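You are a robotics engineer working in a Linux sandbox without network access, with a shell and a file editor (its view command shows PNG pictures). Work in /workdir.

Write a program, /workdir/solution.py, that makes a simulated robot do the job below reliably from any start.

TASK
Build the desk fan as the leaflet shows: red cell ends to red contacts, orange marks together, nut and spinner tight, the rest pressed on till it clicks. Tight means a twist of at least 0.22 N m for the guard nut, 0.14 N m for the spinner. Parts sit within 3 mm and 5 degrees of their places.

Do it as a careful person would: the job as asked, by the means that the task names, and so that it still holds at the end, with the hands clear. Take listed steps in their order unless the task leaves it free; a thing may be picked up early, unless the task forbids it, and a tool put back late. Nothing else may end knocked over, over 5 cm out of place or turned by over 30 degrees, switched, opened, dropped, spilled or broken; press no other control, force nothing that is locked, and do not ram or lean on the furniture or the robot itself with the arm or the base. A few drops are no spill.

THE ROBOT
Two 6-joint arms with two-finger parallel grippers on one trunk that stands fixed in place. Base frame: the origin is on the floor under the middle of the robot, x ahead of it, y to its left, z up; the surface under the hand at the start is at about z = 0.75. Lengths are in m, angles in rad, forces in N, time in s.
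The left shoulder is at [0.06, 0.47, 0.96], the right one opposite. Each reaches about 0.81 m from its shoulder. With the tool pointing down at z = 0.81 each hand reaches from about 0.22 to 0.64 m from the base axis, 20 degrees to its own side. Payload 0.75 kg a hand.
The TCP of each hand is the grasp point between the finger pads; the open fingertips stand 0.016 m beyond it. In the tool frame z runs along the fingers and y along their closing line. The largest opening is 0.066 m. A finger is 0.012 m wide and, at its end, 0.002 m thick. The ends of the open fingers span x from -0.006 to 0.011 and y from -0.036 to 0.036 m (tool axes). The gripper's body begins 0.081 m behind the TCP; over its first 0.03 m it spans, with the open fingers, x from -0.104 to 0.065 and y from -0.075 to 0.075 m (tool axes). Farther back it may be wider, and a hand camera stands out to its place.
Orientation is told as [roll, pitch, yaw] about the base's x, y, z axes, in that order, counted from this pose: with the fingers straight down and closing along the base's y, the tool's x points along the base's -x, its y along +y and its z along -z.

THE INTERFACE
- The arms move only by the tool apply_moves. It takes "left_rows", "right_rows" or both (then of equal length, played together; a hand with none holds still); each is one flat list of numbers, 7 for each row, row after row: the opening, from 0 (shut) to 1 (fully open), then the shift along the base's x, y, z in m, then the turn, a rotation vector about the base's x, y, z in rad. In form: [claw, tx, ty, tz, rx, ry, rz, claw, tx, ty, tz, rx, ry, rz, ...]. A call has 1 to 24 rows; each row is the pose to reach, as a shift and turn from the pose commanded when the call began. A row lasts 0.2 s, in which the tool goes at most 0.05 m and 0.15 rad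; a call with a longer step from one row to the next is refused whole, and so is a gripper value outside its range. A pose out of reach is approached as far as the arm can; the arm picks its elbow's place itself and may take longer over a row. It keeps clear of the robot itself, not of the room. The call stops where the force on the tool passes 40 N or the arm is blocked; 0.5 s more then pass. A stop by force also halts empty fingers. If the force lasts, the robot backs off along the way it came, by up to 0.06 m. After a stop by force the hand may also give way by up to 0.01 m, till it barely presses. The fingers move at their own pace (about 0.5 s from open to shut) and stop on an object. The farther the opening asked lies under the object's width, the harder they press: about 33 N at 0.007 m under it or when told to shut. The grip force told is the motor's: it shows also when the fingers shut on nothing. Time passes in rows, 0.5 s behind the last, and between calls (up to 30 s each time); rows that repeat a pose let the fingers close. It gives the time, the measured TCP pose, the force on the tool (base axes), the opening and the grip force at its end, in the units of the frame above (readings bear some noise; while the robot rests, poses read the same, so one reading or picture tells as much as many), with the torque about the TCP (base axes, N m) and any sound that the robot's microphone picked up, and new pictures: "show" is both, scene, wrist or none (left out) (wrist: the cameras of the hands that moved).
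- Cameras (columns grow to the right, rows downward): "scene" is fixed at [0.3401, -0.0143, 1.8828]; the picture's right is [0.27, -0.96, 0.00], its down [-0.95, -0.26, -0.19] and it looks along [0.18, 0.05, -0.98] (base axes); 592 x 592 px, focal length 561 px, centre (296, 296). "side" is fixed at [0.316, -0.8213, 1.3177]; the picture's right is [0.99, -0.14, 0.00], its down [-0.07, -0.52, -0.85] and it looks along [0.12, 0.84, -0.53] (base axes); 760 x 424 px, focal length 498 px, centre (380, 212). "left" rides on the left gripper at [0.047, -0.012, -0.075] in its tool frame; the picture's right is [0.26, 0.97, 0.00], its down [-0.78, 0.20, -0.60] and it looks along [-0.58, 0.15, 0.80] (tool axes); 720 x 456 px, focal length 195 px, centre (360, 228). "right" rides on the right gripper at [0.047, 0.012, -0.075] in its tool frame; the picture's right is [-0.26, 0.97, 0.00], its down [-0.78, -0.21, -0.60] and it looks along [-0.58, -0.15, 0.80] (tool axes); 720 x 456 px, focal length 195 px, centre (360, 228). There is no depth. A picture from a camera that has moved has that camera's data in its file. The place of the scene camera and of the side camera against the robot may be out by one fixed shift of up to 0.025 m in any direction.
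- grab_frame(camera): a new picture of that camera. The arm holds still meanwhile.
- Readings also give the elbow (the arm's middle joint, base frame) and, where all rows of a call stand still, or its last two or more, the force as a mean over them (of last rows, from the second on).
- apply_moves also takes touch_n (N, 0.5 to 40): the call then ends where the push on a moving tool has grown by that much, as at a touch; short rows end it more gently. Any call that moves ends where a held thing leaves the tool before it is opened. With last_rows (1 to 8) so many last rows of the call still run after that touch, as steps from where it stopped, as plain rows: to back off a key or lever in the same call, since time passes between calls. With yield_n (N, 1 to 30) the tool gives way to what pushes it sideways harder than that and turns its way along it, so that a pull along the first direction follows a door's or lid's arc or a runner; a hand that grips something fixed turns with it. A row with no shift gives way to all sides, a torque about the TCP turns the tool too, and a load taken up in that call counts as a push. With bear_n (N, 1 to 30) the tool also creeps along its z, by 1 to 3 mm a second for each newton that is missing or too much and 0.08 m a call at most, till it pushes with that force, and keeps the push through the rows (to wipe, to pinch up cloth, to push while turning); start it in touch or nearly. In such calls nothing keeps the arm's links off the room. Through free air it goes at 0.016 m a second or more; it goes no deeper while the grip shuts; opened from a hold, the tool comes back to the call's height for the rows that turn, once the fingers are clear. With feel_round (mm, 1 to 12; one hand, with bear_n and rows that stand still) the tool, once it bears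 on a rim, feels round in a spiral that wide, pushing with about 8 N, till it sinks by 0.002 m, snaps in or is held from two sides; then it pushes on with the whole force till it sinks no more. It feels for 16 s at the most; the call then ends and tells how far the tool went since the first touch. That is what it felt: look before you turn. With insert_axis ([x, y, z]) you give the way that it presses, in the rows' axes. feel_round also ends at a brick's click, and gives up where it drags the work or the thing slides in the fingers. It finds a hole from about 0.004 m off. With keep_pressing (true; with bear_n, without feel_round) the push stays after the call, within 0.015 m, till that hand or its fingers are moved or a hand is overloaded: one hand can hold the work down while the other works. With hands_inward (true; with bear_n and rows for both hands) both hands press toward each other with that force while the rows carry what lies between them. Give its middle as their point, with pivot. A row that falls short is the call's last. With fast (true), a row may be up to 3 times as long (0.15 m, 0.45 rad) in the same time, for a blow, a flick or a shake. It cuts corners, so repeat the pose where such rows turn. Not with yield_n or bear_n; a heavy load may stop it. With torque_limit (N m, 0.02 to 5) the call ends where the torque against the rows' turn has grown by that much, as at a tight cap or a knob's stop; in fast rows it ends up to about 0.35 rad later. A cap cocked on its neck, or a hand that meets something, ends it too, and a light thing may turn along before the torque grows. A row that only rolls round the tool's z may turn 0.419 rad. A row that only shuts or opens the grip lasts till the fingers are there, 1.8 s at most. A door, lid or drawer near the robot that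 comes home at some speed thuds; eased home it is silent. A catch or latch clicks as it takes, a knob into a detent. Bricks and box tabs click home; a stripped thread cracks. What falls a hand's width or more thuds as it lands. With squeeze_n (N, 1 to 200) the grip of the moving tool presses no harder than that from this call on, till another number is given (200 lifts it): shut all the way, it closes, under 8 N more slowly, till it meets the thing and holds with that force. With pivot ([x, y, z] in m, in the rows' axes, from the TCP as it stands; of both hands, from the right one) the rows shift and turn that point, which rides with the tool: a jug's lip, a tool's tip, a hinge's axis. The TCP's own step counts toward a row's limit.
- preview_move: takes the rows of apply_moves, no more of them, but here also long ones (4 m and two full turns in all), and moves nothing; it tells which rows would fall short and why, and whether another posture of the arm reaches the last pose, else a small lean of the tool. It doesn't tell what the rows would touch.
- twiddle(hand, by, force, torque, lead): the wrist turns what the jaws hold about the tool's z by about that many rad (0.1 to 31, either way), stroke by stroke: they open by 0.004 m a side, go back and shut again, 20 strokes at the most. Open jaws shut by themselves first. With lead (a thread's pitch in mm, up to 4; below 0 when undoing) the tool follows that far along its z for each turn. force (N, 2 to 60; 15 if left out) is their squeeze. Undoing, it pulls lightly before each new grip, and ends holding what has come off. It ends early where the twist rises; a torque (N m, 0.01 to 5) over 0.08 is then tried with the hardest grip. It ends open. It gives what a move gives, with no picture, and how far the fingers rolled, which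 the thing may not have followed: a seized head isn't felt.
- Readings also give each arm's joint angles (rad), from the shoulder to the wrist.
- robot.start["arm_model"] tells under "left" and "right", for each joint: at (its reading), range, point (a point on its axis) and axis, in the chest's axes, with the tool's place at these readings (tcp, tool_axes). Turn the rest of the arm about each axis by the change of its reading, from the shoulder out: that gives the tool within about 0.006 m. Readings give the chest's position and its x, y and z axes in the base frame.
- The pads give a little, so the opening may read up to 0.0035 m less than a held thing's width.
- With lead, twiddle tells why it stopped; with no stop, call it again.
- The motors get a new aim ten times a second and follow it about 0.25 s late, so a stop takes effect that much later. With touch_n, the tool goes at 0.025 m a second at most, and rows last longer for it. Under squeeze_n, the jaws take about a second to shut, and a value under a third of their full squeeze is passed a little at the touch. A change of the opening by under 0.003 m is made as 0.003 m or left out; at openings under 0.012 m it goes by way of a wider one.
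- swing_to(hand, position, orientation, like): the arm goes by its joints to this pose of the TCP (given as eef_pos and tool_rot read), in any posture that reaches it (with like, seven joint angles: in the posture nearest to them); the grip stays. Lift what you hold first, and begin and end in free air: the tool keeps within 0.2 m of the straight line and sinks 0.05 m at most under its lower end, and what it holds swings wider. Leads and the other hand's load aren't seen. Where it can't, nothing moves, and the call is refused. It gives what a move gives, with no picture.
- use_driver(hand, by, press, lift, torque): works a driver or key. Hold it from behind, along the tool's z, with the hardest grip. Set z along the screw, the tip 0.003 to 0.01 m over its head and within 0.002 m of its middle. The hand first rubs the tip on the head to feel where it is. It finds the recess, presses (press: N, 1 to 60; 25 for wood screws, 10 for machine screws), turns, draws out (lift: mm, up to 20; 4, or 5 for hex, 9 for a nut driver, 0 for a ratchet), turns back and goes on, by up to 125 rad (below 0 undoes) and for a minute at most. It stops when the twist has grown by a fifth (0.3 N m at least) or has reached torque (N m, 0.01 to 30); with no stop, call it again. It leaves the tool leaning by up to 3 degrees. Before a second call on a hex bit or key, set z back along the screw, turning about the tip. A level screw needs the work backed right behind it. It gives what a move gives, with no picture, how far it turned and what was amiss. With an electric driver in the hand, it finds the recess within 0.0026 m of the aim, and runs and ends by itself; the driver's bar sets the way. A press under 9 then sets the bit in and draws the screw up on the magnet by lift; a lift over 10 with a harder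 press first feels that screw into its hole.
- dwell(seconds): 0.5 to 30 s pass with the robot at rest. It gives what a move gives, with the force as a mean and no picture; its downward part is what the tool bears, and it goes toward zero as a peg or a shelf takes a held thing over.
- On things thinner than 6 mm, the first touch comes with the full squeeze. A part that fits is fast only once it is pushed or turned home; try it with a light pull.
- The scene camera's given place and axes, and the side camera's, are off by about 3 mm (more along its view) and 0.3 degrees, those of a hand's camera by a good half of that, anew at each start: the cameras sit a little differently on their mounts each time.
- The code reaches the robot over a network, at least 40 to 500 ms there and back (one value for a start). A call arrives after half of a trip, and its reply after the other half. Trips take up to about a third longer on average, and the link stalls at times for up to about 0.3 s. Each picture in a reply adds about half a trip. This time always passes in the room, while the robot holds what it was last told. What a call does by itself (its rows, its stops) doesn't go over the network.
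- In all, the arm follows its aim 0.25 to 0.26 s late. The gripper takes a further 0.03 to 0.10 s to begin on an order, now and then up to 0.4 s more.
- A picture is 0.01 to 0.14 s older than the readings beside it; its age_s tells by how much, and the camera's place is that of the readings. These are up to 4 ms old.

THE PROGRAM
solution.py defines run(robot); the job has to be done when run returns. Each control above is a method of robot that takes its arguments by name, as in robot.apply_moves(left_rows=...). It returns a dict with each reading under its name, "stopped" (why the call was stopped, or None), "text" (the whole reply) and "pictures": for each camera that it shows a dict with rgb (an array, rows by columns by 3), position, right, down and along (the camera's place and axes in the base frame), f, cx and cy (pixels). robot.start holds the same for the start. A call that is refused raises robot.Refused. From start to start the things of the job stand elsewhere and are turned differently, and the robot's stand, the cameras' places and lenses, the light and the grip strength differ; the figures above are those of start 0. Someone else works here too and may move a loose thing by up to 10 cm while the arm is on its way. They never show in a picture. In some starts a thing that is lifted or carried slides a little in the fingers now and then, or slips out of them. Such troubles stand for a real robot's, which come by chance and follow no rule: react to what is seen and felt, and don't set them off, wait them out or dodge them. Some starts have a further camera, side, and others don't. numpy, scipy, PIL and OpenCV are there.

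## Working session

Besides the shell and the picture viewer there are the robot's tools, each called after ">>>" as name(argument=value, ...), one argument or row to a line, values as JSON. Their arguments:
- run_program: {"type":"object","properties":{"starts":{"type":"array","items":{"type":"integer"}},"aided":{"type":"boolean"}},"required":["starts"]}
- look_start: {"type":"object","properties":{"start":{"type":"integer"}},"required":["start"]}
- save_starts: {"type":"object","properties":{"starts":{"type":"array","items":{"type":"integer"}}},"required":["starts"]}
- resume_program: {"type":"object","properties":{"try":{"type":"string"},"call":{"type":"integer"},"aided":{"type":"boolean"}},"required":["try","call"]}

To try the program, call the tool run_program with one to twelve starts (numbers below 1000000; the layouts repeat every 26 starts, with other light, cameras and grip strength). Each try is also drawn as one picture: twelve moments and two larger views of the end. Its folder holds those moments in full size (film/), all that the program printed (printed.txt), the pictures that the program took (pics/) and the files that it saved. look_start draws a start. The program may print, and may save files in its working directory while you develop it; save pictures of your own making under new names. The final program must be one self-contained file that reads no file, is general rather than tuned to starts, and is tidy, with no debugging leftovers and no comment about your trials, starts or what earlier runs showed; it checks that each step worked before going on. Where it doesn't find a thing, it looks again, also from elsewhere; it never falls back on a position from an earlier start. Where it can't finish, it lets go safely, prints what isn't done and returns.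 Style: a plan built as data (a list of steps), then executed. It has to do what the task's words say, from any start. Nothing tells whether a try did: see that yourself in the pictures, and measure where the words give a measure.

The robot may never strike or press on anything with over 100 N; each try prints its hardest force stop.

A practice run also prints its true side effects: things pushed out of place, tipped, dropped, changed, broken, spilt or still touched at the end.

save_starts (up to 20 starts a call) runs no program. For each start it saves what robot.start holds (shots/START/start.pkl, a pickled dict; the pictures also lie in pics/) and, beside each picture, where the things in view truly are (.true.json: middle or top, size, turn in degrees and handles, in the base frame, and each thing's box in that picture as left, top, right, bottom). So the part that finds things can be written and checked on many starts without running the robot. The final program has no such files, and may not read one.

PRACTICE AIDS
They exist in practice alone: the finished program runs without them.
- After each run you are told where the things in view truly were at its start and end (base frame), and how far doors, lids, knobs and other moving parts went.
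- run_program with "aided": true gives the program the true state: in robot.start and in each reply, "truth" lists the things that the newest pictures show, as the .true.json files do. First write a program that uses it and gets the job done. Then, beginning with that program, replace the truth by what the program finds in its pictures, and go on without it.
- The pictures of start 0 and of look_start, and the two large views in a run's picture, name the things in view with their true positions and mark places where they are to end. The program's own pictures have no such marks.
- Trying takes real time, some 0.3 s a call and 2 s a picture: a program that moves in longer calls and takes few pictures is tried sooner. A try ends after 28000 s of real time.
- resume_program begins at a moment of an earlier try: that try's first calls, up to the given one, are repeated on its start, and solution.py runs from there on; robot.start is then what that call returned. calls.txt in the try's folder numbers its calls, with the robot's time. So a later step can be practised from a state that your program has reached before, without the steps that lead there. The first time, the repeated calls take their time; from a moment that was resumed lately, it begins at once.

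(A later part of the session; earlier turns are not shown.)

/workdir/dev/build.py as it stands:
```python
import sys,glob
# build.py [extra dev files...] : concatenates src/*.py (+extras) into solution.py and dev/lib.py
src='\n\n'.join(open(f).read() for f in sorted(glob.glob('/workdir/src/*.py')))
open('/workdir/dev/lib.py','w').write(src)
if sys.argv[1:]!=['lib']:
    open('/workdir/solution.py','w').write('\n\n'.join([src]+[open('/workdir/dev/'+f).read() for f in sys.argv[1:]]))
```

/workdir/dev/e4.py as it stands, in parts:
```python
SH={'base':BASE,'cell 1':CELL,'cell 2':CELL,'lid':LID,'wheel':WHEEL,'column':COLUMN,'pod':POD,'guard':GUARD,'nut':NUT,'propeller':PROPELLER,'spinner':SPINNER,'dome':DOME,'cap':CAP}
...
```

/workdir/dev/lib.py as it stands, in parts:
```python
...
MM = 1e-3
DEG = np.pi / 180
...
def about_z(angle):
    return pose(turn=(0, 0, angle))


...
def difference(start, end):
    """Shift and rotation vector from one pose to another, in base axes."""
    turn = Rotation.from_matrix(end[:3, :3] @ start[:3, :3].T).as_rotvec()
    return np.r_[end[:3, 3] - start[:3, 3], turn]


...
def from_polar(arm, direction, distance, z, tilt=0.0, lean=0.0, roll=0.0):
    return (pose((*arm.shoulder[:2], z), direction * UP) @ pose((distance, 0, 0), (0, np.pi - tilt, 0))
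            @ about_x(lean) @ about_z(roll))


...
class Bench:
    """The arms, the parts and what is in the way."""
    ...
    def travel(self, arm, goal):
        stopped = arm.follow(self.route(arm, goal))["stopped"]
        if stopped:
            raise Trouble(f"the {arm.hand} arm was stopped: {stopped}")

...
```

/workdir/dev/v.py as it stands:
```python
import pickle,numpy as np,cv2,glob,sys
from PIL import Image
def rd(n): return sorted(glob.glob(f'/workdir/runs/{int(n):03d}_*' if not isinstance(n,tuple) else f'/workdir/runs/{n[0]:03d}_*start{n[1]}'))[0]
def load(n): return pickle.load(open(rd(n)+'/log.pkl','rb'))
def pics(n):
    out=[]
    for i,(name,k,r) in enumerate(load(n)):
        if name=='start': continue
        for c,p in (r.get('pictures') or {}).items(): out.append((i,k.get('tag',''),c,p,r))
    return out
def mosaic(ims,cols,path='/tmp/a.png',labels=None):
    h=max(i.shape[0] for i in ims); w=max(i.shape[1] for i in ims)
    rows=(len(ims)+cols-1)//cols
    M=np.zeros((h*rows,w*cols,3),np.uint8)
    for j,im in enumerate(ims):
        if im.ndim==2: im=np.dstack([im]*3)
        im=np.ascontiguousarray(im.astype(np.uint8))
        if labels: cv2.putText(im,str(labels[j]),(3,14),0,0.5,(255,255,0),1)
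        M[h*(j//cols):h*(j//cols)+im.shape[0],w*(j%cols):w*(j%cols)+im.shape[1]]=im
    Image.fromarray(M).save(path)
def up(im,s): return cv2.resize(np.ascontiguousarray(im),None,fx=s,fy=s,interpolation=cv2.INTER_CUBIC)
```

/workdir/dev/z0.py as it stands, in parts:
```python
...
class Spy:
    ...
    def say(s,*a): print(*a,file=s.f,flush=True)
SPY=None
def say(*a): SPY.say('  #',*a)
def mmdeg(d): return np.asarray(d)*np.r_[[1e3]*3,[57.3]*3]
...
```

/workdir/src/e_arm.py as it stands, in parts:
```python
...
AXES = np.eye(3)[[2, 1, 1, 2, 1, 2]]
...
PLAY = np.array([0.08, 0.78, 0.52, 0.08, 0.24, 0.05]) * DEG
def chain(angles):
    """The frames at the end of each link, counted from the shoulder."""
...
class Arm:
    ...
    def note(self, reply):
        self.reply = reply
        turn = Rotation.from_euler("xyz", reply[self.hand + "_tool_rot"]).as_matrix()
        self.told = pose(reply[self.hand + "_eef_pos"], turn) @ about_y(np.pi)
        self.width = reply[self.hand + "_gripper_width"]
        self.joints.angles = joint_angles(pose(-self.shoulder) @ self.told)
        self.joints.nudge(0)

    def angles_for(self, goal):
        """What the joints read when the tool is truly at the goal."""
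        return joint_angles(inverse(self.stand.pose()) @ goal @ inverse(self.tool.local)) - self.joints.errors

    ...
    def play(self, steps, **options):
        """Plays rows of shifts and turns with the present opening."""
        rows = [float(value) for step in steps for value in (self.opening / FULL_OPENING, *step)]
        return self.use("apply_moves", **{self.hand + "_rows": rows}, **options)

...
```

>>> resume_program(
  try="007_start0",
  call=26,
  aided=true,
)

```text
start 0: the program ran to its end; ended at 102 s after 11 calls; force stops 1, the hardest at 40 N; side effects: df pan is still touched; picture: runs/008_start0/film.png
truly, at the start (base frame, m): desk fan base middle [0.564, 0.05, 0.763], turned -90.0 degrees; deep guard middle [0.651, 0.242, 0.772], turned -178.0 degrees; propeller middle [0.572, -0.34, 0.761], turned 130.0 degrees; battery cell middle [0.441, 0.104, 0.759], turned 8.0 degrees; battery cell middle [0.462, 0.491, 0.759], turned 132.0 degrees; base lid middle [0.722, 0.431, 0.763], turned -112.0 degrees; speed wheel middle [0.421, 0.296, 0.759], turned 41.0 degrees; column middle [0.459, -0.015, 0.793], turned 161.0 degrees; motor pod middle [0.467, -0.091, 0.8], turned -134.0 degrees; guard nut middle [0.381, -0.283, 0.758], turned 36.0 degrees; spinner middle [0.399, -0.211, 0.758], turned -51.0 degrees; domed guard middle [0.678, -0.115, 0.771], turned -88.0 degrees; hub cap middle [0.298, 0.277, 0.759], turned -157.0 degrees; cell rest middle [0.513, 0.19, 0.754], turned -90.0 degrees; cell rest middle [0.513, 0.295, 0.754], turned -90.0 degrees
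truly, at the end (base frame, m): desk fan base middle [0.553, 0.056, 0.796], turned -95.0 degrees; deep guard middle [0.651, 0.242, 0.772], turned -178.0 degrees; propeller middle [0.572, -0.34, 0.761], turned 130.0 degrees; battery cell middle [0.441, 0.104, 0.759], turned 8.0 degrees; battery cell middle [0.462, 0.491, 0.759], turned 132.0 degrees; base lid middle [0.722, 0.431, 0.763], turned -112.0 degrees; speed wheel middle [0.421, 0.296, 0.759], turned 41.0 degrees; column middle [0.459, -0.015, 0.793], turned 161.0 degrees; motor pod middle [0.467, -0.091, 0.8], turned -134.0 degrees; guard nut middle [0.381, -0.283, 0.758], turned 36.0 degrees; spinner middle [0.399, -0.211, 0.758], turned -51.0 degrees; domed guard middle [0.678, -0.115, 0.771], turned -88.0 degrees; hub cap middle [0.298, 0.277, 0.759], turned -157.0 degrees; cell rest middle [0.513, 0.19, 0.754], turned -90.0 degrees; cell rest middle [0.513, 0.295, 0.754], turned -90.0 degrees; desk fan leaflet middle [0.904, 0.096, 0.883], turned -87.0 degrees
restored /workdir/runs/007_start0/ck_81.80_0.0659_0.0866.pkl surveyed 0.0003000000000000086
ck base held 36; t call last):
  File "solution.py", line 933, in run
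    try: main(SPY)
         ~~~~^^^^^
  File "solution.py", line 987, in main
    put(b,L,pose((.32,-.03,TABLE),UP*-110*DEG)); checkpoint(b,'base put')
    ~~~^^^^^^^^^^^^^^^^^^^^^^^^^^^^^^^^^^^^^^^^
  File "solution.py", line 977, in put
    p=arm.load; hover(b,arm,goal,0.002)
                ~~~~~^^^^^^^^^^^^^^^^^^
  File "solution.py", line 969, in hover
    b.travel(arm,raised(goal@inverse(p.local),h+.02)); p.loosen(arm.tool.pose()@along_z(.01),spread(1,2)); b.look(arm,p)
    ~~~~~~~~^^^^^^^^^^^^^^^^^^^^^^^^^^^^^^^^^^^^^^^^^
  File "solution.py", line 773, in travel
    raise Trouble(f"the {arm.hand} arm was stopped: {stopped}")
<run_path>.Trouble: the left arm was stopped: stopped in row 3 (left hand): the force on the tool passed its limit at 40 N (the readings are from after the stop); the commanded pose is now the measured one
```

```bash
cd /workdir/runs/008*; cut -c1-230 log.txt; tail -3 calls.txt | cut -c1-200; ls
```

```text
  # TAKE base left 0.09094998465191095 [-36.  602.4 775.    0.    0.  -50.7]
27 t=87.6 apply_moves {'left_rows': (24, [66.0, 426.8, -70.1, -15.6, -3.8, 1.7, 103.7])} -> p=[493.5, 146.7, 1039.9] F=[4.6, -3.9, 5.6] M=[0.09, 0.15, -0.01] w=65.9 g=0.1  [5.3s]
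28 t=90.1 apply_moves {'left_rows': (8, [66.0, 55.6, -40.4, -218.6, -0.0, -0.3, -1.1])} -> p=[544.4, 112.0, 815.7] F=[-20.5, 16.0, 1.0] M=[0.19, 0.05, 0.0] w=65.9 g=0.0  [3.0s]
29 t=90.1 grab_frame {'camera': 'left'} ->  [1.4s]
  # look  base:0.85 cell 1:0.49 cell 2:0.63 lid:0.85 wheel:0.60 guard:0.77 dome:0.79
  #   tool moved [-0.5  0.4  0.4 -0.  -0.1 -0.1] base [ 0.3 -0.2  0.  -0.   0.   0.1]
  #   vs truth base[-0.1  0.1  0. ]
30 t=92.1 apply_moves {'left_rows': (2, [17.0, 4.7, -5.0, -17.4, -1.3, -0.7, -0.1])} -> p=[550.4, 105.9, 798.7] F=[-21.4, 17.2, 1.7] M=[-0.05, -0.31, 0.01] w=17.0 g=0.1  [1.5s]
  # miss  [ 2.6 -2.   0.2 -0.2 -0.7 -0.4] lead [ 1.   0.4  1.  -1.  -0.4 -1. ]
31 t=94.1 apply_moves {'left_rows': (5, [17.0, -3.7, 2.9, -25.6, 0.4, 1.0, 0.3])} -> p=[547.5, 107.5, 771.5] F=[20.2, -17.0, 2.5] M=[0.19, 0.22, -0.02] w=16.6 g=0.1  [1.8s]
  # miss  [-0.3 -0.4 -6.8 -0.1 -0.2  0.1] lead [ 1.   0.8 -1.  -1.   1.   1. ]
32 t=95.3 apply_moves {'left_rows': (1, [17.0, -0.0, 0.7, 2.3, 0.2, 0.3, -0.0])} -> p=[546.8, 109.3, 771.6] F=[1.0, -0.8, -0.5] M=[-0.13, -0.2, 0.01] w=17.4 g=1.1  [2.2s]
  # miss  [-1.1  1.3 -3.6 -0.3  0.3  0.1] lead [-1.  1. -1.  1.  1. -1.]
33 t=96.8 apply_moves {'left_rows': (1, [0.0, 0.0, 0.0, 0.0, 0.0, 0.0, 0.0]), 'squeeze_n': 200} -> p=[546.4, 110.0, 771.7] F=[11.1, -8.5, -0.4] M=[-0.1, 0.11, 0.07] w=2.6 g=32.5  [1.9s]
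  # miss closed [-1.5  2.  -3.5 -0.1  0.4  0.5] lead [-1.  -0.6  1.   1.   1.  -1. ]
34 t=98.5 apply_moves {'left_rows': (4, [0.0, 5.3, -5.0, 42.9, -0.7, -1.5, -0.4])} -> p=[552.0, 106.7, 806.8] F=[17.4, -13.0, -3.3] M=[0.21, 0.27, 0.03] w=2.6 g=32.9  [2.5s]
  # miss lifted [ 4.2 -1.3  1.4 -0.2 -0.3 -0.2] lead [-1.  -1.   1.   0.8 -1.  -1. ]
35 t=98.5 grab_frame {'camera': 'left'} ->  [1.7s]
  # look  base:0.85 cell 1:0.03 cell 2:0.62 guard:0.75 dome:0.67
  #   tool moved [-0.3  0.4 -0.1  0.   0.   0.1] base [-4.5  1.7 -0.9  0.5 -0.1 -3.9]
  #   vs truth base[ 2.3 -0.8  1.4]
  # tilt 0.9
36 t=100.8 dwell {'seconds': 0.5} ->  [2.8s]
  # CHECKPOINT base held 36 100.80_0.5518_0.0861
37 t=102.2 apply_moves {'left_rows': (17, [0.0, -233.4, -75.6, -28.0, 0.2, 2.4, -16.5])} -> p=[542.0, 114.1, 807.3] F=[-22.0, 17.1, -0.8] M=[-0.04, -0.15, -0.04] w=2.6 g=33.5 {'stopped': 'stopped in row 3 (left hand): the force on
35 99.0 s grab_frame
36 100.8 s dwell
37 102.2 s apply_moves
b0029.pkl
b0035.pkl
calls.txt
ck_100.80_0.5518_0.0861.pkl
film
film.png
log.txt
pics
printed.txt
solution.py
v0029.jpg
v0035.jpg
```

```bash
cd /workdir; cat > dev/e6.py <<'E'
def main(robot):
    b=Bench(robot,SH); rng=np.random.default_rng(1); D=[]
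    C={a:a.joints.angles.copy() for a in b.arms}
    def go(qs,n,hold=0):
        k={}
        for a,q in zip(b.arms,qs):
            T0=chain(C[a])[-1]; path=list(np.linspace(C[a],q,n+1)[1:])+[q]*hold
            k[a.hand+'_rows']=[float(v) for c in path for v in (1,*difference(T0,chain(c)[-1]))]; C[a]=q
        r=robot.apply_moves(**k)
        for a in b.arms: a.note(r)
        D.append((n,hold,r['time_s'],r['stopped'],[(C[a].copy(),a.joints.angles.copy(),r[a.hand+'_force'],r[a.hand+'_ft_torque']) for a in b.arms]))
    go(list(C.values()),1); go(list(C.values()),1,20)
    for rho,z in((.54,.90),(.36,.90)):
        Q=[a.angles_for(from_polar(a,-a.side*25*DEG,rho,z)) for a in b.arms]; go(Q,14)
        for i in range(3): go(Q,1,0 if i<2 else 15)
        for i in range(50):
            go([q+rng.uniform(-1,1,6)*(PLAY*2+.4*DEG) for q in Q],int(rng.choice([1,1,2,4])))
    pickle.dump(D,open('D.pkl','wb'))
E
python dev/build.py z0.py e4.py e6.py
```

```text
(no output)
```

>>> run_program(
  starts=[0,5],
  aided=true,
)

```text
start 0: the program ran to its end; ended at 166 s after 110 calls; force stops 0; side effects: none; picture: runs/009_start0/film.png
truly, at the start (base frame, m): desk fan base middle [0.564, 0.05, 0.763], turned -90.0 degrees; deep guard middle [0.651, 0.242, 0.772], turned -178.0 degrees; propeller middle [0.572, -0.34, 0.761], turned 130.0 degrees; battery cell middle [0.441, 0.104, 0.759], turned 8.0 degrees; battery cell middle [0.462, 0.491, 0.759], turned 132.0 degrees; base lid middle [0.722, 0.431, 0.763], turned -112.0 degrees; speed wheel middle [0.421, 0.296, 0.759], turned 41.0 degrees; column middle [0.459, -0.015, 0.793], turned 161.0 degrees; motor pod middle [0.467, -0.091, 0.8], turned -134.0 degrees; guard nut middle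 [0.381, -0.283, 0.758], turned 36.0 degrees; spinner middle [0.399, -0.211, 0.758], turned -51.0 degrees; domed guard middle [0.678, -0.115, 0.771], turned -88.0 degrees; hub cap middle [0.298, 0.277, 0.759], turned -157.0 degrees; cell rest middle [0.513, 0.19, 0.754], turned -90.0 degrees; cell rest middle [0.513, 0.295, 0.754], turned -90.0 degrees
truly, at the end (base frame, m): desk fan base middle [0.564, 0.05, 0.763], turned -90.0 degrees; deep guard middle [0.651, 0.242, 0.772], turned -178.0 degrees; propeller middle [0.572, -0.34, 0.761], turned 130.0 degrees; battery cell middle [0.441, 0.104, 0.759], turned 8.0 degrees; battery cell middle [0.462, 0.491, 0.759], turned 132.0 degrees; base lid middle [0.722, 0.431, 0.763], turned -112.0 degrees; speed wheel middle [0.421, 0.296, 0.759], turned 41.0 degrees; column middle [0.459, -0.015, 0.793], turned 161.0 degrees; motor pod middle [0.467, -0.091, 0.8], turned -134.0 degrees; guard nut middle [0.381, -0.283, 0.758], turned 36.0 degrees; spinner middle [0.399, -0.211, 0.758], turned -51.0 degrees; domed guard middle [0.678, -0.115, 0.771], turned -88.0 degrees; hub cap middle [0.298, 0.277, 0.759], turned -157.0 degrees; cell rest middle [0.513, 0.295, 0.754], turned -90.0 degrees; cell rest middle [0.513, 0.19, 0.754], turned -90.0 degrees

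start 5: the program ran to its end; ended at 147 s after 110 calls; force stops 0; side effects: none; picture: runs/009_start5/film.png
truly, at the start (base frame, m): desk fan base middle [0.464, -0.05, 0.763], turned -90.0 degrees; deep guard middle [0.579, 0.134, 0.772], turned -82.0 degrees; propeller middle [0.644, -0.397, 0.761], turned 75.0 degrees; battery cell middle [0.332, -0.04, 0.759], turned -151.0 degrees; battery cell middle [0.274, 0.441, 0.759], turned 87.0 degrees; base lid middle [0.653, 0.34, 0.763], turned 42.0 degrees; speed wheel middle [0.341, 0.041, 0.759], turned 128.0 degrees; column middle [0.459, -0.397, 0.793], turned -108.0 degrees; motor pod middle [0.63, -0.032, 0.8], turned 19.0 degrees; guard nut middle [0.377, -0.213, 0.758], turned 179.0 degrees; spinner middle [0.276, -0.279, 0.758], turned 33.0 degrees; domed guard middle [0.555, -0.218, 0.771], turned -85.0 degrees; hub cap middle [0.364, 0.364, 0.759], turned -79.0 degrees; cell rest middle [0.413, 0.195, 0.754], turned -90.0 degrees; cell rest middle [0.413, 0.09, 0.754], turned -90.0 degrees
truly, at the end (base frame, m): desk fan base middle [0.464, -0.05, 0.763], turned -90.0 degrees; deep guard middle [0.579, 0.134, 0.772], turned -82.0 degrees; propeller middle [0.644, -0.397, 0.761], turned 75.0 degrees; battery cell middle [0.332, -0.04, 0.759], turned -151.0 degrees; battery cell middle [0.274, 0.441, 0.759], turned 87.0 degrees; base lid middle [0.653, 0.34, 0.763], turned 42.0 degrees; speed wheel middle [0.341, 0.041, 0.759], turned 128.0 degrees; column middle [0.459, -0.397, 0.793], turned -108.0 degrees; motor pod middle [0.63, -0.032, 0.8], turned 19.0 degrees; guard nut middle [0.377, -0.213, 0.758], turned 179.0 degrees; spinner middle [0.276, -0.279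, 0.758], turned 33.0 degrees; domed guard middle [0.555, -0.218, 0.771], turned -85.0 degrees; hub cap middle [0.364, 0.364, 0.759], turned -79.0 degrees; cell rest middle [0.413, 0.195, 0.754], turned -90.0 degrees; cell rest middle [0.413, 0.09, 0.754], turned -90.0 degrees
```

```bash
cd /workdir/dev; python -c "
from v import *
np.set_printoptions(precision=2,suppress=True,linewidth=200,sign=' ',floatmode='fixed')
D=pickle.load(open(rd((9,0))+'/D.pkl','rb'))
for i in range(30):
    n,h,t,s,A=D[i]; c,q,F,M=A[0]; q0=D[max(i-1,0)][4][0][1]
    print(n,h,t,s or '',np.degrees(q-q0),np.degrees(c-q),F,M)
"
```

```text
1 0 1.1  [ 0.00  0.00  0.00  0.00  0.00  0.00] [ 0.01  0.02 -0.04  0.00  0.02  0.01] [3.7, -2.5, 3.4] [0.24, 0.11, 0.01]
1 20 6.2  [ 0.01 -0.01  0.06  0.00 -0.04  0.01] [-0.00  0.03 -0.10 -0.00  0.07 -0.00] [1.8, -2.9, 2.2] [0.21, 0.11, -0.03]
14 0 10.0  [ 15.32  37.64 -25.42  -0.55 -12.24  40.11] [-0.54  0.21 -1.10  0.63  0.08 -0.45] [-17.4, 8.0, -1.8] [0.18, 0.21, 0.01]
1 0 11.1  [-0.02  0.03  0.04  0.06 -0.18 -0.03] [-0.52  0.17 -1.13  0.58  0.27 -0.42] [-16.7, 7.8, -0.5] [0.02, 0.09, 0.01]
1 0 12.3  [-0.01  0.13 -0.21 -0.00  0.09 -0.01] [-0.51  0.05 -0.92  0.58  0.18 -0.41] [-15.7, 7.0, -0.8] [0.06, 0.11, -0.02]
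1 15 16.4  [-0.01  0.09 -0.19 -0.00  0.04 -0.01] [-0.50 -0.05 -0.73  0.58  0.15 -0.40] [-12.1, 6.1, -0.1] [0.02, 0.04, 0.02]
4 0 18.1  [-0.03  1.09 -0.04  0.29 -0.71 -0.07] [-0.46  0.63 -1.72  0.79  0.53 -0.40] [-14.6, 7.1, 0.4] [-0.01, 0.18, 0.04]
1 0 19.2  [ 0.02 -0.47 -0.23 -0.70  0.35 -0.10] [-0.17 -1.44 -0.60  0.58  0.34 -0.52] [15.5, -7.0, -3.3] [0.03, -0.25, -0.04]
2 0 20.5  [ 0.03 -0.14  0.09  0.06  0.62 -0.05] [-0.26 -0.37 -1.20  0.55  0.71 -0.16] [-0.9, 1.4, -2.1] [-0.23, -0.21, 0.0]
2 0 21.9  [-0.18 -0.60 -0.15  0.64  0.35  0.01] [-0.38 -1.64  0.00  0.68 -0.31 -0.42] [20.4, -8.7, -1.5] [-0.04, 0.2, -0.04]
4 0 23.6  [-0.05  0.53  0.24  0.17 -1.34 -0.36] [-0.07  0.67 -1.53  0.46  0.32 -0.24] [-18.2, 7.5, -1.8] [-0.09, -0.25, 0.0]
2 0 24.9  [ 0.12  0.37 -0.04 -0.69  0.76  0.68] [-0.15  0.50 -1.24  0.48  0.35 -0.20] [-17.7, 7.4, -1.6] [0.03, -0.24, -0.02]
1 0 26.1  [-0.46  0.22  1.41  0.30  0.26 -0.05] [-0.47 -0.36 -0.81  0.87  0.53 -0.29] [14.2, -7.1, 0.8] [-0.08, 0.2, -0.01]
1 0 27.3  [-0.09 -0.57  0.25 -0.21 -0.72 -0.68] [ 0.01 -1.19 -1.72  0.35  0.39 -0.26] [3.8, -1.9, -5.4] [0.17, 0.24, -0.02]
4 0 29.0  [ 0.63 -0.16 -0.19  0.09  0.88  0.61] [-0.31 -0.58 -1.02  0.77  0.24 -0.54] [-8.6, 3.5, -5.4] [-0.06, -0.29, 0.02]
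1 0 30.1  [ 0.07  0.08 -1.83 -0.07 -0.65  0.09] [-0.25  0.39 -1.32  0.56  0.20 -0.30] [-13.6, 5.6, 0.0] [0.06, 0.24, -0.01]
1 0 31.2  [-0.34 -0.53 -0.18 -0.00 -0.10 -0.34] [-0.36 -1.39 -0.92  0.45  0.11 -0.31] [8.0, -3.8, -4.8] [0.09, -0.03, -0.02]
4 0 32.9  [ 0.23 -0.09 -0.42  0.17 -0.30  0.03] [-0.23  0.23 -0.87  0.51  0.24 -0.53] [-18.6, 8.8, -2.5] [-0.15, -0.08, 0.0]
1 0 34.1  [ 0.24  0.10 -0.21  0.11  0.10  0.11] [-0.16 -0.26 -0.03  0.80 -0.02 -0.04] [-2.4, 0.6, 2.0] [-0.13, 0.04, 0.04]
2 0 35.5  [-0.07  0.04  0.81 -0.11  0.76  0.00] [-0.40  0.17 -0.80  0.40  0.66 -0.57] [8.9, -3.8, 3.1] [0.16, 0.12, -0.04]
1 0 36.7  [-0.03 -0.15 -0.10  0.11 -0.60  0.59] [-0.58 -1.66 -0.17  0.94  0.10 -0.62] [20.1, -9.0, -1.6] [-0.03, 0.29, 0.0]
1 0 37.9  [ 0.10  0.23  1.33  0.02 -0.31 -0.12] [-0.30  0.42 -0.60  0.54  0.54 -0.48] [0.3, -0.6, 4.9] [0.0, 0.05, 0.01]
1 0 39.0  [-0.09  0.18  0.15  0.01  0.59  0.02] [-0.54 -0.61 -0.80  0.50  0.84 -0.53] [14.5, -6.3, -0.6] [-0.13, -0.27, -0.03]
2 0 40.4  [-0.01  0.04 -0.30 -0.42 -0.30 -0.06] [-0.28 -0.10 -1.01  0.28 -0.05 -0.53] [-13.7, 6.1, -2.9] [0.16, 0.09, -0.04]
2 0 41.7  [-0.01 -0.25 -2.28 -0.30  0.29 -0.66] [-0.34 -0.83 -0.10  0.59 -0.36 -0.35] [-12.3, 5.7, -2.9] [-0.12, -0.13, 0.03]
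4 0 43.5  [ 0.11 -0.09 -0.17  0.16 -0.24  0.32] [-0.20 -1.74  0.02  0.78 -0.26 -0.26] [18.5, -8.8, -1.9] [-0.15, -0.09, 0.06]
1 0 44.6  [-0.16 -0.29  1.00  0.52 -0.08  0.05] [-0.42 -1.40 -0.08  0.62 -0.07 -0.52] [21.8, -9.6, 0.2] [-0.02, 0.19, 0.0]
1 0 45.8  [-0.74  1.28  0.20 -0.39  0.70  0.17] [-0.33  0.43 -1.34  0.35  0.65 -0.33] [-17.6, 8.0, -1.7] [-0.06, -0.24, 0.0]
1 0 47.0  [-0.03  0.49  0.48 -0.01 -0.86 -0.42] [-0.23  0.33 -0.21  0.38  0.02 -0.19] [3.9, -1.9, 5.0] [0.11, 0.26, -0.03]
4 0 48.7  [ 0.70 -0.09  0.16 -0.40 -0.57  0.83] [-0.27 -0.50 -1.69  0.68  0.50 -0.53] [9.2, -3.8, -1.5] [0.14, 0.23, 0.01]
```

```bash
cd /workdir/dev; cat > t12.py <<'E'
from v import *; from lib import *
np.set_printoptions(precision=2,suppress=True,linewidth=200,sign=' ',floatmode='fixed')
for st in(0,5):
  D=pickle.load(open(rd((9,st))+'/D.pkl','rb'))
  for k in(0,1):
   for sl in(slice(6,56),slice(60,110)):
    c=np.array([d[4][k][0] for d in D[sl]]); q=np.array([d[4][k][1] for d in D[sl]]); tau=[]
    for d in D[sl]:
        _,qq,F,M=d[4][k]; fr=np.array(chain(qq)); ax=np.einsum('nij,nj->ni',fr[:-1,:3,:3],AXES); W=fr[4,:3,3]
        tau.append(np.cross(ax,W-fr[:-1,:3,3])@F+ax@M)
    tau=np.array(tau); e=(c-q)/DEG; out=[]
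    for j in range(6):
        A=np.c_[tau[:,j],np.ones(len(e))]; x=np.linalg.lstsq(A,e[:,j],rcond=None)[0]; out.append(f'[{x[0]:.2f} {x[1]:.2f} r{np.std(A@x-e[:,j]):.2f} s{e[:,j].std():.2f}]')
    print(st,k,*out)
    if st==0 and k==0 and sl.start==6:
        E=np.array([difference(about_z(-b[0])@chain(b)[-1],about_z(-b[0])@chain(a)[-1]) for a,b in zip(c,q)])*np.r_[[1e3]*3,[57.3]*3]
        dq=np.array([difference(about_z(-b[0])@chain(b)[-1],about_z(-b[0])@chain(a)[-1]) for a,b in zip(c[1:],c)])*np.r_[[1e3]*3,[57.3]*3]
        for i in range(1,22): print(dq[i-1],E[i],tau[i])
        print(np.corrcoef(e.T))
E
python t12.py
```

```text
0 0 [-0.15 -0.29 r0.12 s0.13] [-0.32 -0.11 r0.28 s0.83] [-0.19 -0.83 r0.46 s0.50] [-1.09 0.58 r0.13 s0.17] [-0.29 0.32 r0.34 s0.34] [-1.81 -0.38 r0.16 s0.16]
[-1.63 -0.22 19.40 -0.90 -1.49  0.67] [ 2.93  0.42 16.69  0.56 -1.70  0.26] [-0.01  3.80 -0.11  0.14 -0.21  0.04]
[-2.24 -0.57 -6.18  0.03  1.42 -0.39] [ 3.09 -0.59  9.61  0.54 -0.86 -0.20] [ 0.49  0.66  0.41 -0.12 -0.29  0.01]
[-0.38 -0.12 12.22  0.76 -1.49 -0.15] [ 2.60 -1.19 15.43  0.67 -1.95 -0.05] [ 0.29  4.04 -0.43 -0.11  0.17  0.04]
[  5.16   2.19 -20.07  -0.06   0.84   0.43] [ 4.73  0.89  1.56  0.45 -0.54  0.09] [-0.43 -1.89  1.27  0.02 -0.26  0.00]
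[-4.10 -1.88 -3.12 -0.65  1.24 -0.58] [ 3.58  0.25  1.64  0.48 -0.39 -0.04] [-0.37 -1.81  1.28  0.13 -0.21  0.02]
[-8.82 -4.86 -3.28  0.69  1.63 -0.75] [ 2.29 -1.34  7.46  0.86 -0.65 -0.35] [-0.23  1.61 -1.06 -0.15  0.15  0.02]
[ 7.43  1.19 16.35 -0.69 -2.92  1.17] [ 7.58  1.34 19.91  0.35 -2.52  0.21] [-0.08  3.73  1.62  0.05  0.29  0.01]
[-5.21  4.66 -6.79  0.49  1.69 -0.10] [ 4.36 -0.19 10.52  0.77 -1.36  0.09] [-0.19  1.45  1.84  0.06 -0.29 -0.02]
[10.41  0.17  1.09 -0.28 -1.77 -0.16] [ 4.51 -0.47  3.11  0.55 -0.72 -0.04] [-0.30 -1.74  0.96 -0.04  0.24  0.01]
[ 1.81 -4.58 20.82 -0.12 -2.28 -0.08] [ 4.64 -1.83 18.04  0.43 -2.20 -0.10] [-0.07  3.85  1.04  0.10  0.01  0.02]
[  0.84   4.23 -12.65   0.22   0.99   0.51] [ 2.60 -0.39  2.39  0.49 -0.40  0.23] [ 0.15 -1.75  1.48 -0.10 -0.13 -0.00]
[-1.74  4.32  0.38  0.42  0.09 -0.35] [ 0.48  1.22  2.67  0.79 -0.32 -0.23] [-0.20 -1.45 -0.51 -0.14 -0.02 -0.04]
[-5.65 -4.60 -4.72 -0.50  1.95  0.30] [ 0.94 -2.36  2.56  0.40  0.02  0.11] [ 0.08 -0.15 -1.19  0.10  0.18  0.04]
[ 3.54  0.21 15.98  0.64 -2.60 -0.85] [ 1.80 -2.29 16.54  0.91 -1.73 -0.09] [ 0.06  4.23 -0.26 -0.15  0.25 -0.00]
[ -6.55   2.30 -26.46  -0.39   3.34   0.43] [ 0.25 -0.96 -0.82  0.54  0.36  0.08] [-0.22 -2.53 -1.43 -0.02  0.05 -0.01]
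[-1.93 -3.10  8.25 -0.03 -0.02 -0.29] [ 1.25 -3.27  9.83  0.51 -0.57 -0.10] [ 0.11  2.08 -0.99 -0.00 -0.30  0.03]
[ 5.79  0.03 -2.56 -0.63 -1.15  0.40] [ 4.68 -1.72  6.07  0.28 -1.15  0.19] [-0.10 -0.25  1.80  0.11  0.15  0.04]
[ 6.81 -0.56 16.65  0.00 -2.38  0.42] [ 2.40 -1.16  8.52  0.57 -1.30 -0.05] [ 0.09 -0.57  1.24 -0.06 -0.17 -0.03]
[ 1.40  3.59  9.78  0.37 -1.19 -0.20] [ 2.15  0.77 16.50  0.76 -1.97 -0.02] [-0.16  3.89 -0.37 -0.11 -0.14 -0.06]
[-4.05 -2.28 -5.29  0.35  1.05 -0.20] [ 1.75 -1.81 13.71  0.59 -1.55  0.03] [ 0.16  3.50 -0.91 -0.10  0.16 -0.00]
[ -3.48  -8.48 -23.95  -0.63   3.47  -0.94] [ 3.01 -1.90  2.86  0.35 -0.26 -0.06] [-0.14 -1.86  1.23  0.05 -0.24  0.00]
[[ 1.00  0.17 -0.25 -0.53 -0.04  0.34]
 [ 0.17  1.00 -0.49 -0.29  0.46  0.22]
 [-0.25 -0.49  1.00  0.37 -0.57 -0.18]
 [-0.53 -0.29  0.37  1.00 -0.13 -0.14]
 [-0.04  0.46 -0.57 -0.13  1.00  0.03]
 [ 0.34  0.22 -0.18 -0.14  0.03  1.00]]
0 0 [-0.26 -0.36 r0.15 s0.16] [-0.37 0.49 r0.20 s0.66] [-0.20 -0.44 r0.23 s0.37] [-0.52 0.65 r0.11 s0.12] [-0.42 -0.25 r0.23 s0.25] [-0.69 -0.70 r0.22 s0.22]
0 1 [-0.22 0.50 r0.18 s0.18] [-0.33 0.08 r0.25 s0.79] [-0.19 -0.58 r0.39 s0.45] [-1.12 -1.07 r0.15 s0.18] [-0.27 -0.26 r0.26 s0.27] [-1.26 0.69 r0.19 s0.20]
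0 1 [-0.20 0.63 r0.20 s0.21] [-0.32 0.74 r0.20 s0.58] [-0.27 -0.24 r0.25 s0.43] [-0.81 -1.16 r0.14 s0.16] [-0.51 -0.83 r0.23 s0.26] [-0.16 1.26 r0.22 s0.22]
5 0 [-0.20 -0.26 r0.17 s0.18] [-0.34 -0.21 r0.24 s0.85] [-0.20 -0.44 r0.46 s0.50] [-1.31 0.72 r0.11 s0.17] [-0.32 -0.00 r0.35 s0.36] [-1.39 -0.43 r0.14 s0.15]
5 0 [-0.26 -0.40 r0.15 s0.16] [-0.35 0.47 r0.13 s0.58] [-0.24 -0.21 r0.15 s0.34] [-0.83 0.84 r0.12 s0.15] [-0.31 -0.48 r0.18 s0.19] [1.14 -0.86 r0.20 s0.20]
5 1 [-0.25 0.31 r0.15 s0.16] [-0.34 -0.13 r0.22 s0.76] [-0.26 -0.33 r0.36 s0.44] [-0.94 -0.95 r0.13 s0.16] [-0.27 -0.08 r0.25 s0.26] [-2.82 0.38 r0.18 s0.20]
5 1 [-0.29 0.43 r0.17 s0.19] [-0.33 0.54 r0.17 s0.59] [-0.28 -0.10 r0.16 s0.36] [-0.70 -1.06 r0.16 s0.17] [-0.38 -0.59 r0.16 s0.19] [-0.11 0.93 r0.23 s0.23]
```

```bash
cd /workdir/dev; cat > t13.py <<'E'
from v import *; from lib import *
np.set_printoptions(precision=2,suppress=True,linewidth=200,sign=' ',floatmode='fixed')
im=np.full((1200,1700,3),255,np.uint8)
for col,(st,k) in enumerate([(5,0)]):
  D=pickle.load(open(rd((9,st))+'/D.pkl','rb')); sl=slice(57,110)
  c=np.array([d[4][k][0] for d in D[sl]]); q=np.array([d[4][k][1] for d in D[sl]]); m=c.mean(0); o=(c-q).mean(0)
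  for j in range(6):
    for y,cl in((c-m,(255,0,0)),(q-m+o,(0,0,255)),((c-q-o),(0,150,0))):
        u=np.c_[np.arange(len(c))*31+10,100+200*j-y[:,j]/(PLAY[j]*2+.4*DEG)*90].astype(np.int32); cv2.polylines(im,[u],False,cl,1,cv2.LINE_AA)
  for i,d in enumerate(D[sl]): cv2.putText(im,str(d[0]),(i*31+5,12),0,.4,(0,0,0))
mosaic([im],1)
E
python t13.py
```

```text
(no output)
```

View /tmp/a.png

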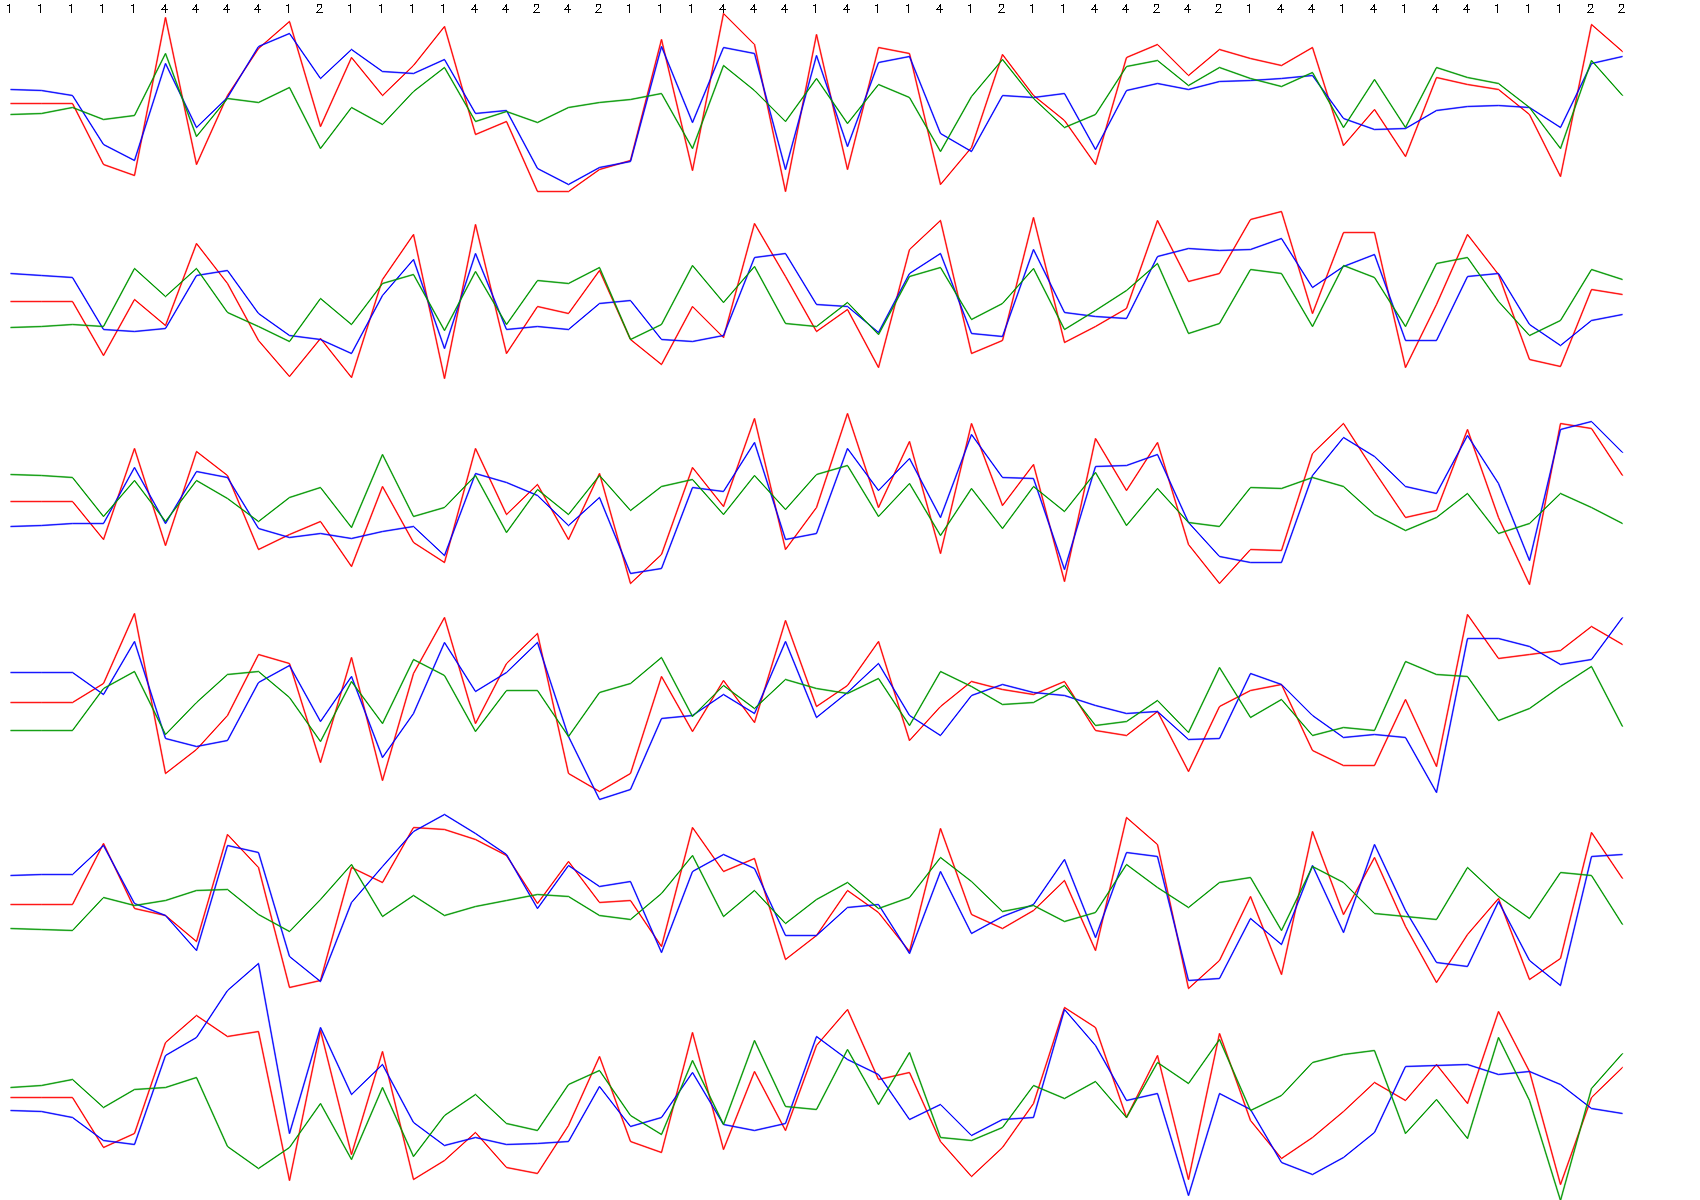

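```bash
cd /workdir; cat > dev/e6.py <<'E'
def main(robot):
    b=Bench(robot,SH); a=b.arms[1]
    b.travel(a,from_polar(a,0,.52,.93))
    for name,st,n in [('y.1',(0,.1,0,0,0,0),12),('y.4',(0,.4,0,0,0,0),14),('y2',(0,2,0,0,0,0),8),('roll',(0,0,0,0,0,1),8),('z',(0,0,-5,0,0,0),5),('z1',(0,0,-1,0,0,0),10),('x1',(1,0,0,0,0,0),14),('-x1',(-1,0,0,0,0,0),16)]:
        E=[]
        for i in range(n):
            T=a.told; a.play([np.array(st)*np.r_[[MM]*3,[DEG]*3]]); E.append(mmdeg(difference(T,a.told)))
        with np.printoptions(precision=2,sign=' ',floatmode='fixed'): SPY.say('@',name); [SPY.say('@',e) for e in np.array(E).T]
E
python dev/build.py z0.py e4.py e6.py
```

```text
(no output)
```

>>> run_program(
  starts=[0],
  aided=true,
)

```text
start 0: the program ran to its end; ended at 107 s after 89 calls; force stops 0; side effects: none; picture: runs/010_start0/film.png
truly, at the start (base frame, m): desk fan base middle [0.564, 0.05, 0.763], turned -90.0 degrees; deep guard middle [0.651, 0.242, 0.772], turned -178.0 degrees; propeller middle [0.572, -0.34, 0.761], turned 130.0 degrees; battery cell middle [0.441, 0.104, 0.759], turned 8.0 degrees; battery cell middle [0.462, 0.491, 0.759], turned 132.0 degrees; base lid middle [0.722, 0.431, 0.763], turned -112.0 degrees; speed wheel middle [0.421, 0.296, 0.759], turned 41.0 degrees; column middle [0.459, -0.015, 0.793], turned 161.0 degrees; motor pod middle [0.467, -0.091, 0.8], turned -134.0 degrees; guard nut middle [0.381, -0.283, 0.758], turned 36.0 degrees; spinner middle [0.399, -0.211, 0.758], turned -51.0 degrees; domed guard middle [0.678, -0.115, 0.771], turned -88.0 degrees; hub cap middle [0.298, 0.277, 0.759], turned -157.0 degrees; cell rest middle [0.513, 0.19, 0.754], turned -90.0 degrees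; cell rest middle [0.513, 0.295, 0.754], turned -90.0 degrees
truly, at the end (base frame, m): desk fan base middle [0.564, 0.05, 0.763], turned -90.0 degrees; deep guard middle [0.651, 0.242, 0.772], turned -178.0 degrees; propeller middle [0.572, -0.34, 0.761], turned 130.0 degrees; battery cell middle [0.441, 0.104, 0.759], turned 8.0 degrees; battery cell middle [0.462, 0.491, 0.759], turned 132.0 degrees; base lid middle [0.722, 0.431, 0.763], turned -112.0 degrees; speed wheel middle [0.421, 0.296, 0.759], turned 41.0 degrees; column middle [0.459, -0.015, 0.793], turned 161.0 degrees; motor pod middle [0.467, -0.091, 0.8], turned -134.0 degrees; guard nut middle [0.381, -0.283, 0.758], turned 36.0 degrees; spinner middle [0.399, -0.211, 0.758], turned -51.0 degrees; domed guard middle [0.678, -0.115, 0.771], turned -88.0 degrees; hub cap middle [0.298, 0.277, 0.759], turned -157.0 degrees; cell rest middle [0.513, 0.19, 0.754], turned -90.0 degrees; cell rest middle [0.513, 0.295, 0.754], turned -90.0 degrees
```

```bash
cd /workdir/runs/010*; grep @ log.txt
```

```text
@ y.1
@ [ 0.50  0.20  0.20  0.10  1.50  0.00  0.10  0.00  0.10 -0.10  0.00  0.10]
@ [-0.30 -0.10  0.00 -0.10  0.20 -0.10  0.00  0.00  0.00  0.00  0.00  0.00]
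@ [-2.20  0.10 -0.30  0.00  0.10  0.00  0.00 -0.10 -0.10 -0.10 -0.10 -0.10]
@ [ 0.00 -0.00  0.00 -0.00 -0.00  0.00  0.00  0.00  0.00  0.00  0.00  0.00]
@ [ 0.11 -0.11  0.11 -0.11 -0.11  0.00  0.00  0.00  0.00  0.00  0.00  0.00]
@ [-0.00  0.00 -0.00  0.00  0.00  0.00  0.00  0.00  0.00  0.00  0.00  0.00]
@ y.4
@ [ 0.00 -0.10  0.00  0.00  0.00  0.00  0.10  0.00  0.00 -0.30  0.10  0.00 -0.10 -0.10]
@ [ 0.10 -0.30  0.00  0.10  0.10  0.00  1.60  0.00  0.10  0.90  0.90  0.10  0.00  1.00]
@ [ 0.00  0.30  0.00 -0.10 -0.10  0.00 -0.30 -0.10 -0.10 -0.10 -0.30 -0.10 -0.10 -0.10]
@ [ 0.00  0.00  0.00  0.00  0.00  0.00  0.00  0.00  0.00  0.00  0.00 -0.06  0.00  0.00]
@ [ 0.00  0.00  0.00  0.00  0.00  0.00  0.00  0.00  0.00  0.00  0.00  0.00  0.11  0.00]
@ [ 0.00  0.00  0.00 -0.06  0.00  0.00  0.00  0.00  0.00  0.00  0.00  0.00 -0.00  0.00]
@ y2
@ [-0.10  0.20 -0.10  0.10 -0.20  0.30  0.00  0.00]
@ [ 1.20  2.40  2.50  1.60  1.30  1.90  2.40  2.10]
@ [-0.10  0.00 -0.10  0.30 -0.20  0.10  0.30 -0.30]
@ [ 0.00 -0.00  0.00  0.00  0.00  0.00  0.00  0.00]
@ [ 0.00  0.00  0.00  0.00  0.00  0.00 -0.00  0.00]
@ [ 0.00  0.06  0.00  0.00  0.00  0.00 -0.06  0.00]
@ roll
@ [ 0.00  1.70 -0.10  0.20 -2.10  0.80  0.30 -0.30]
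@ [ 0.50  0.00  0.40  0.10 -0.40  0.60 -0.60  0.30]
@ [ 1.60 -0.20 -0.20 -0.20 -0.10  0.10 -0.20  0.00]
@ [ 0.11  0.01  0.06 -0.05 -0.10  0.25 -0.17  0.06]
@ [ 0.12 -0.40  0.00 -0.12  0.62 -0.21 -0.02  0.01]
@ [ 0.86  1.03  0.92  0.98  0.98  1.20  0.69  1.32]
@ z
@ [ 1.60 -0.70  0.80 -0.50  0.40]
@ [-0.10  0.00  0.10 -0.20  0.20]
@ [-0.90 -5.10 -5.10 -4.40 -4.90]
@ [ 0.07 -0.02  0.00  0.02  0.00]
@ [-0.51  0.11  0.00 -0.11  0.00]
@ [ 0.00 -0.00  0.11  0.00  0.00]
@ z1
@ [-0.10 -0.60  0.10 -0.40  0.30  0.30 -0.10 -0.10  0.70 -0.30]
@ [ 0.10  0.00 -0.10  0.00 -0.10  0.40  0.00 -0.20  0.10 -0.10]
@ [-0.40 -2.30 -0.60 -0.90 -0.70 -1.80 -0.30 -0.70 -1.60 -0.90]
@ [-0.02  0.00  0.02 -0.02  0.00  0.02 -0.02  0.00 -0.00  0.00]
@ [ 0.11  0.00 -0.11  0.11  0.00 -0.11  0.11  0.00 -0.00  0.00]
@ [-0.00  0.00  0.00 -0.00  0.00  0.00 -0.00  0.00  0.11  0.00]
@ x1
@ [-0.40 -0.10 -0.20  0.10  0.70  1.50  0.50  1.60  1.70  0.70  1.90  0.50  0.70  1.70]
@ [ 0.00 -0.10  0.20  0.00 -0.30  0.30  0.00  0.00  0.10 -0.10  0.10  0.20 -0.10  0.20]
@ [-0.80 -0.20 -2.80 -0.10 -0.90  0.20  0.20  0.30  0.30 -1.10  0.10  0.00  0.30  0.10]
@ [ 0.04  0.00  0.02  0.00 -0.02  0.00  0.00  0.02 -0.02  0.00  0.00  0.00  0.00  0.00]
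@ [ 0.12  0.00  0.29  0.00  0.11  0.00  0.00 -0.11  0.11  0.00  0.00  0.00  0.00  0.00]
@ [-0.00  0.00 -0.00  0.00 -0.00  0.00  0.00  0.00 -0.00  0.00  0.00  0.00  0.00  0.00]
@ -x1
@ [ 0.00 -0.30 -0.70 -1.60 -1.40 -0.30 -1.80 -1.00 -1.20 -1.10 -1.20 -0.20 -1.40 -0.90 -0.80 -0.80]
@ [ 0.00  0.10 -0.20 -0.10 -0.10 -0.10 -0.10  0.20 -0.10 -0.20  0.10  0.00 -0.20  0.20 -0.10  0.00]
@ [ 0.00 -0.70 -1.10 -2.80 -2.80 -0.40 -2.00 -1.90 -0.30  0.70 -0.40  0.10 -0.10  0.30  0.10  0.30]
@ [ 0.00  0.00 -0.02 -0.02 -0.02  0.00 -0.04 -0.03  0.00  0.00  0.00  0.00  0.00  0.00  0.00  0.00]
@ [ 0.00  0.00  0.17  0.11  0.17  0.00  0.28  0.23  0.00  0.00  0.00  0.00  0.00  0.00  0.00  0.00]
@ [ 0.00  0.00 -0.06  0.06 -0.06  0.00  0.06 -0.00  0.00  0.00  0.00  0.00  0.00  0.00  0.00  0.00]
```

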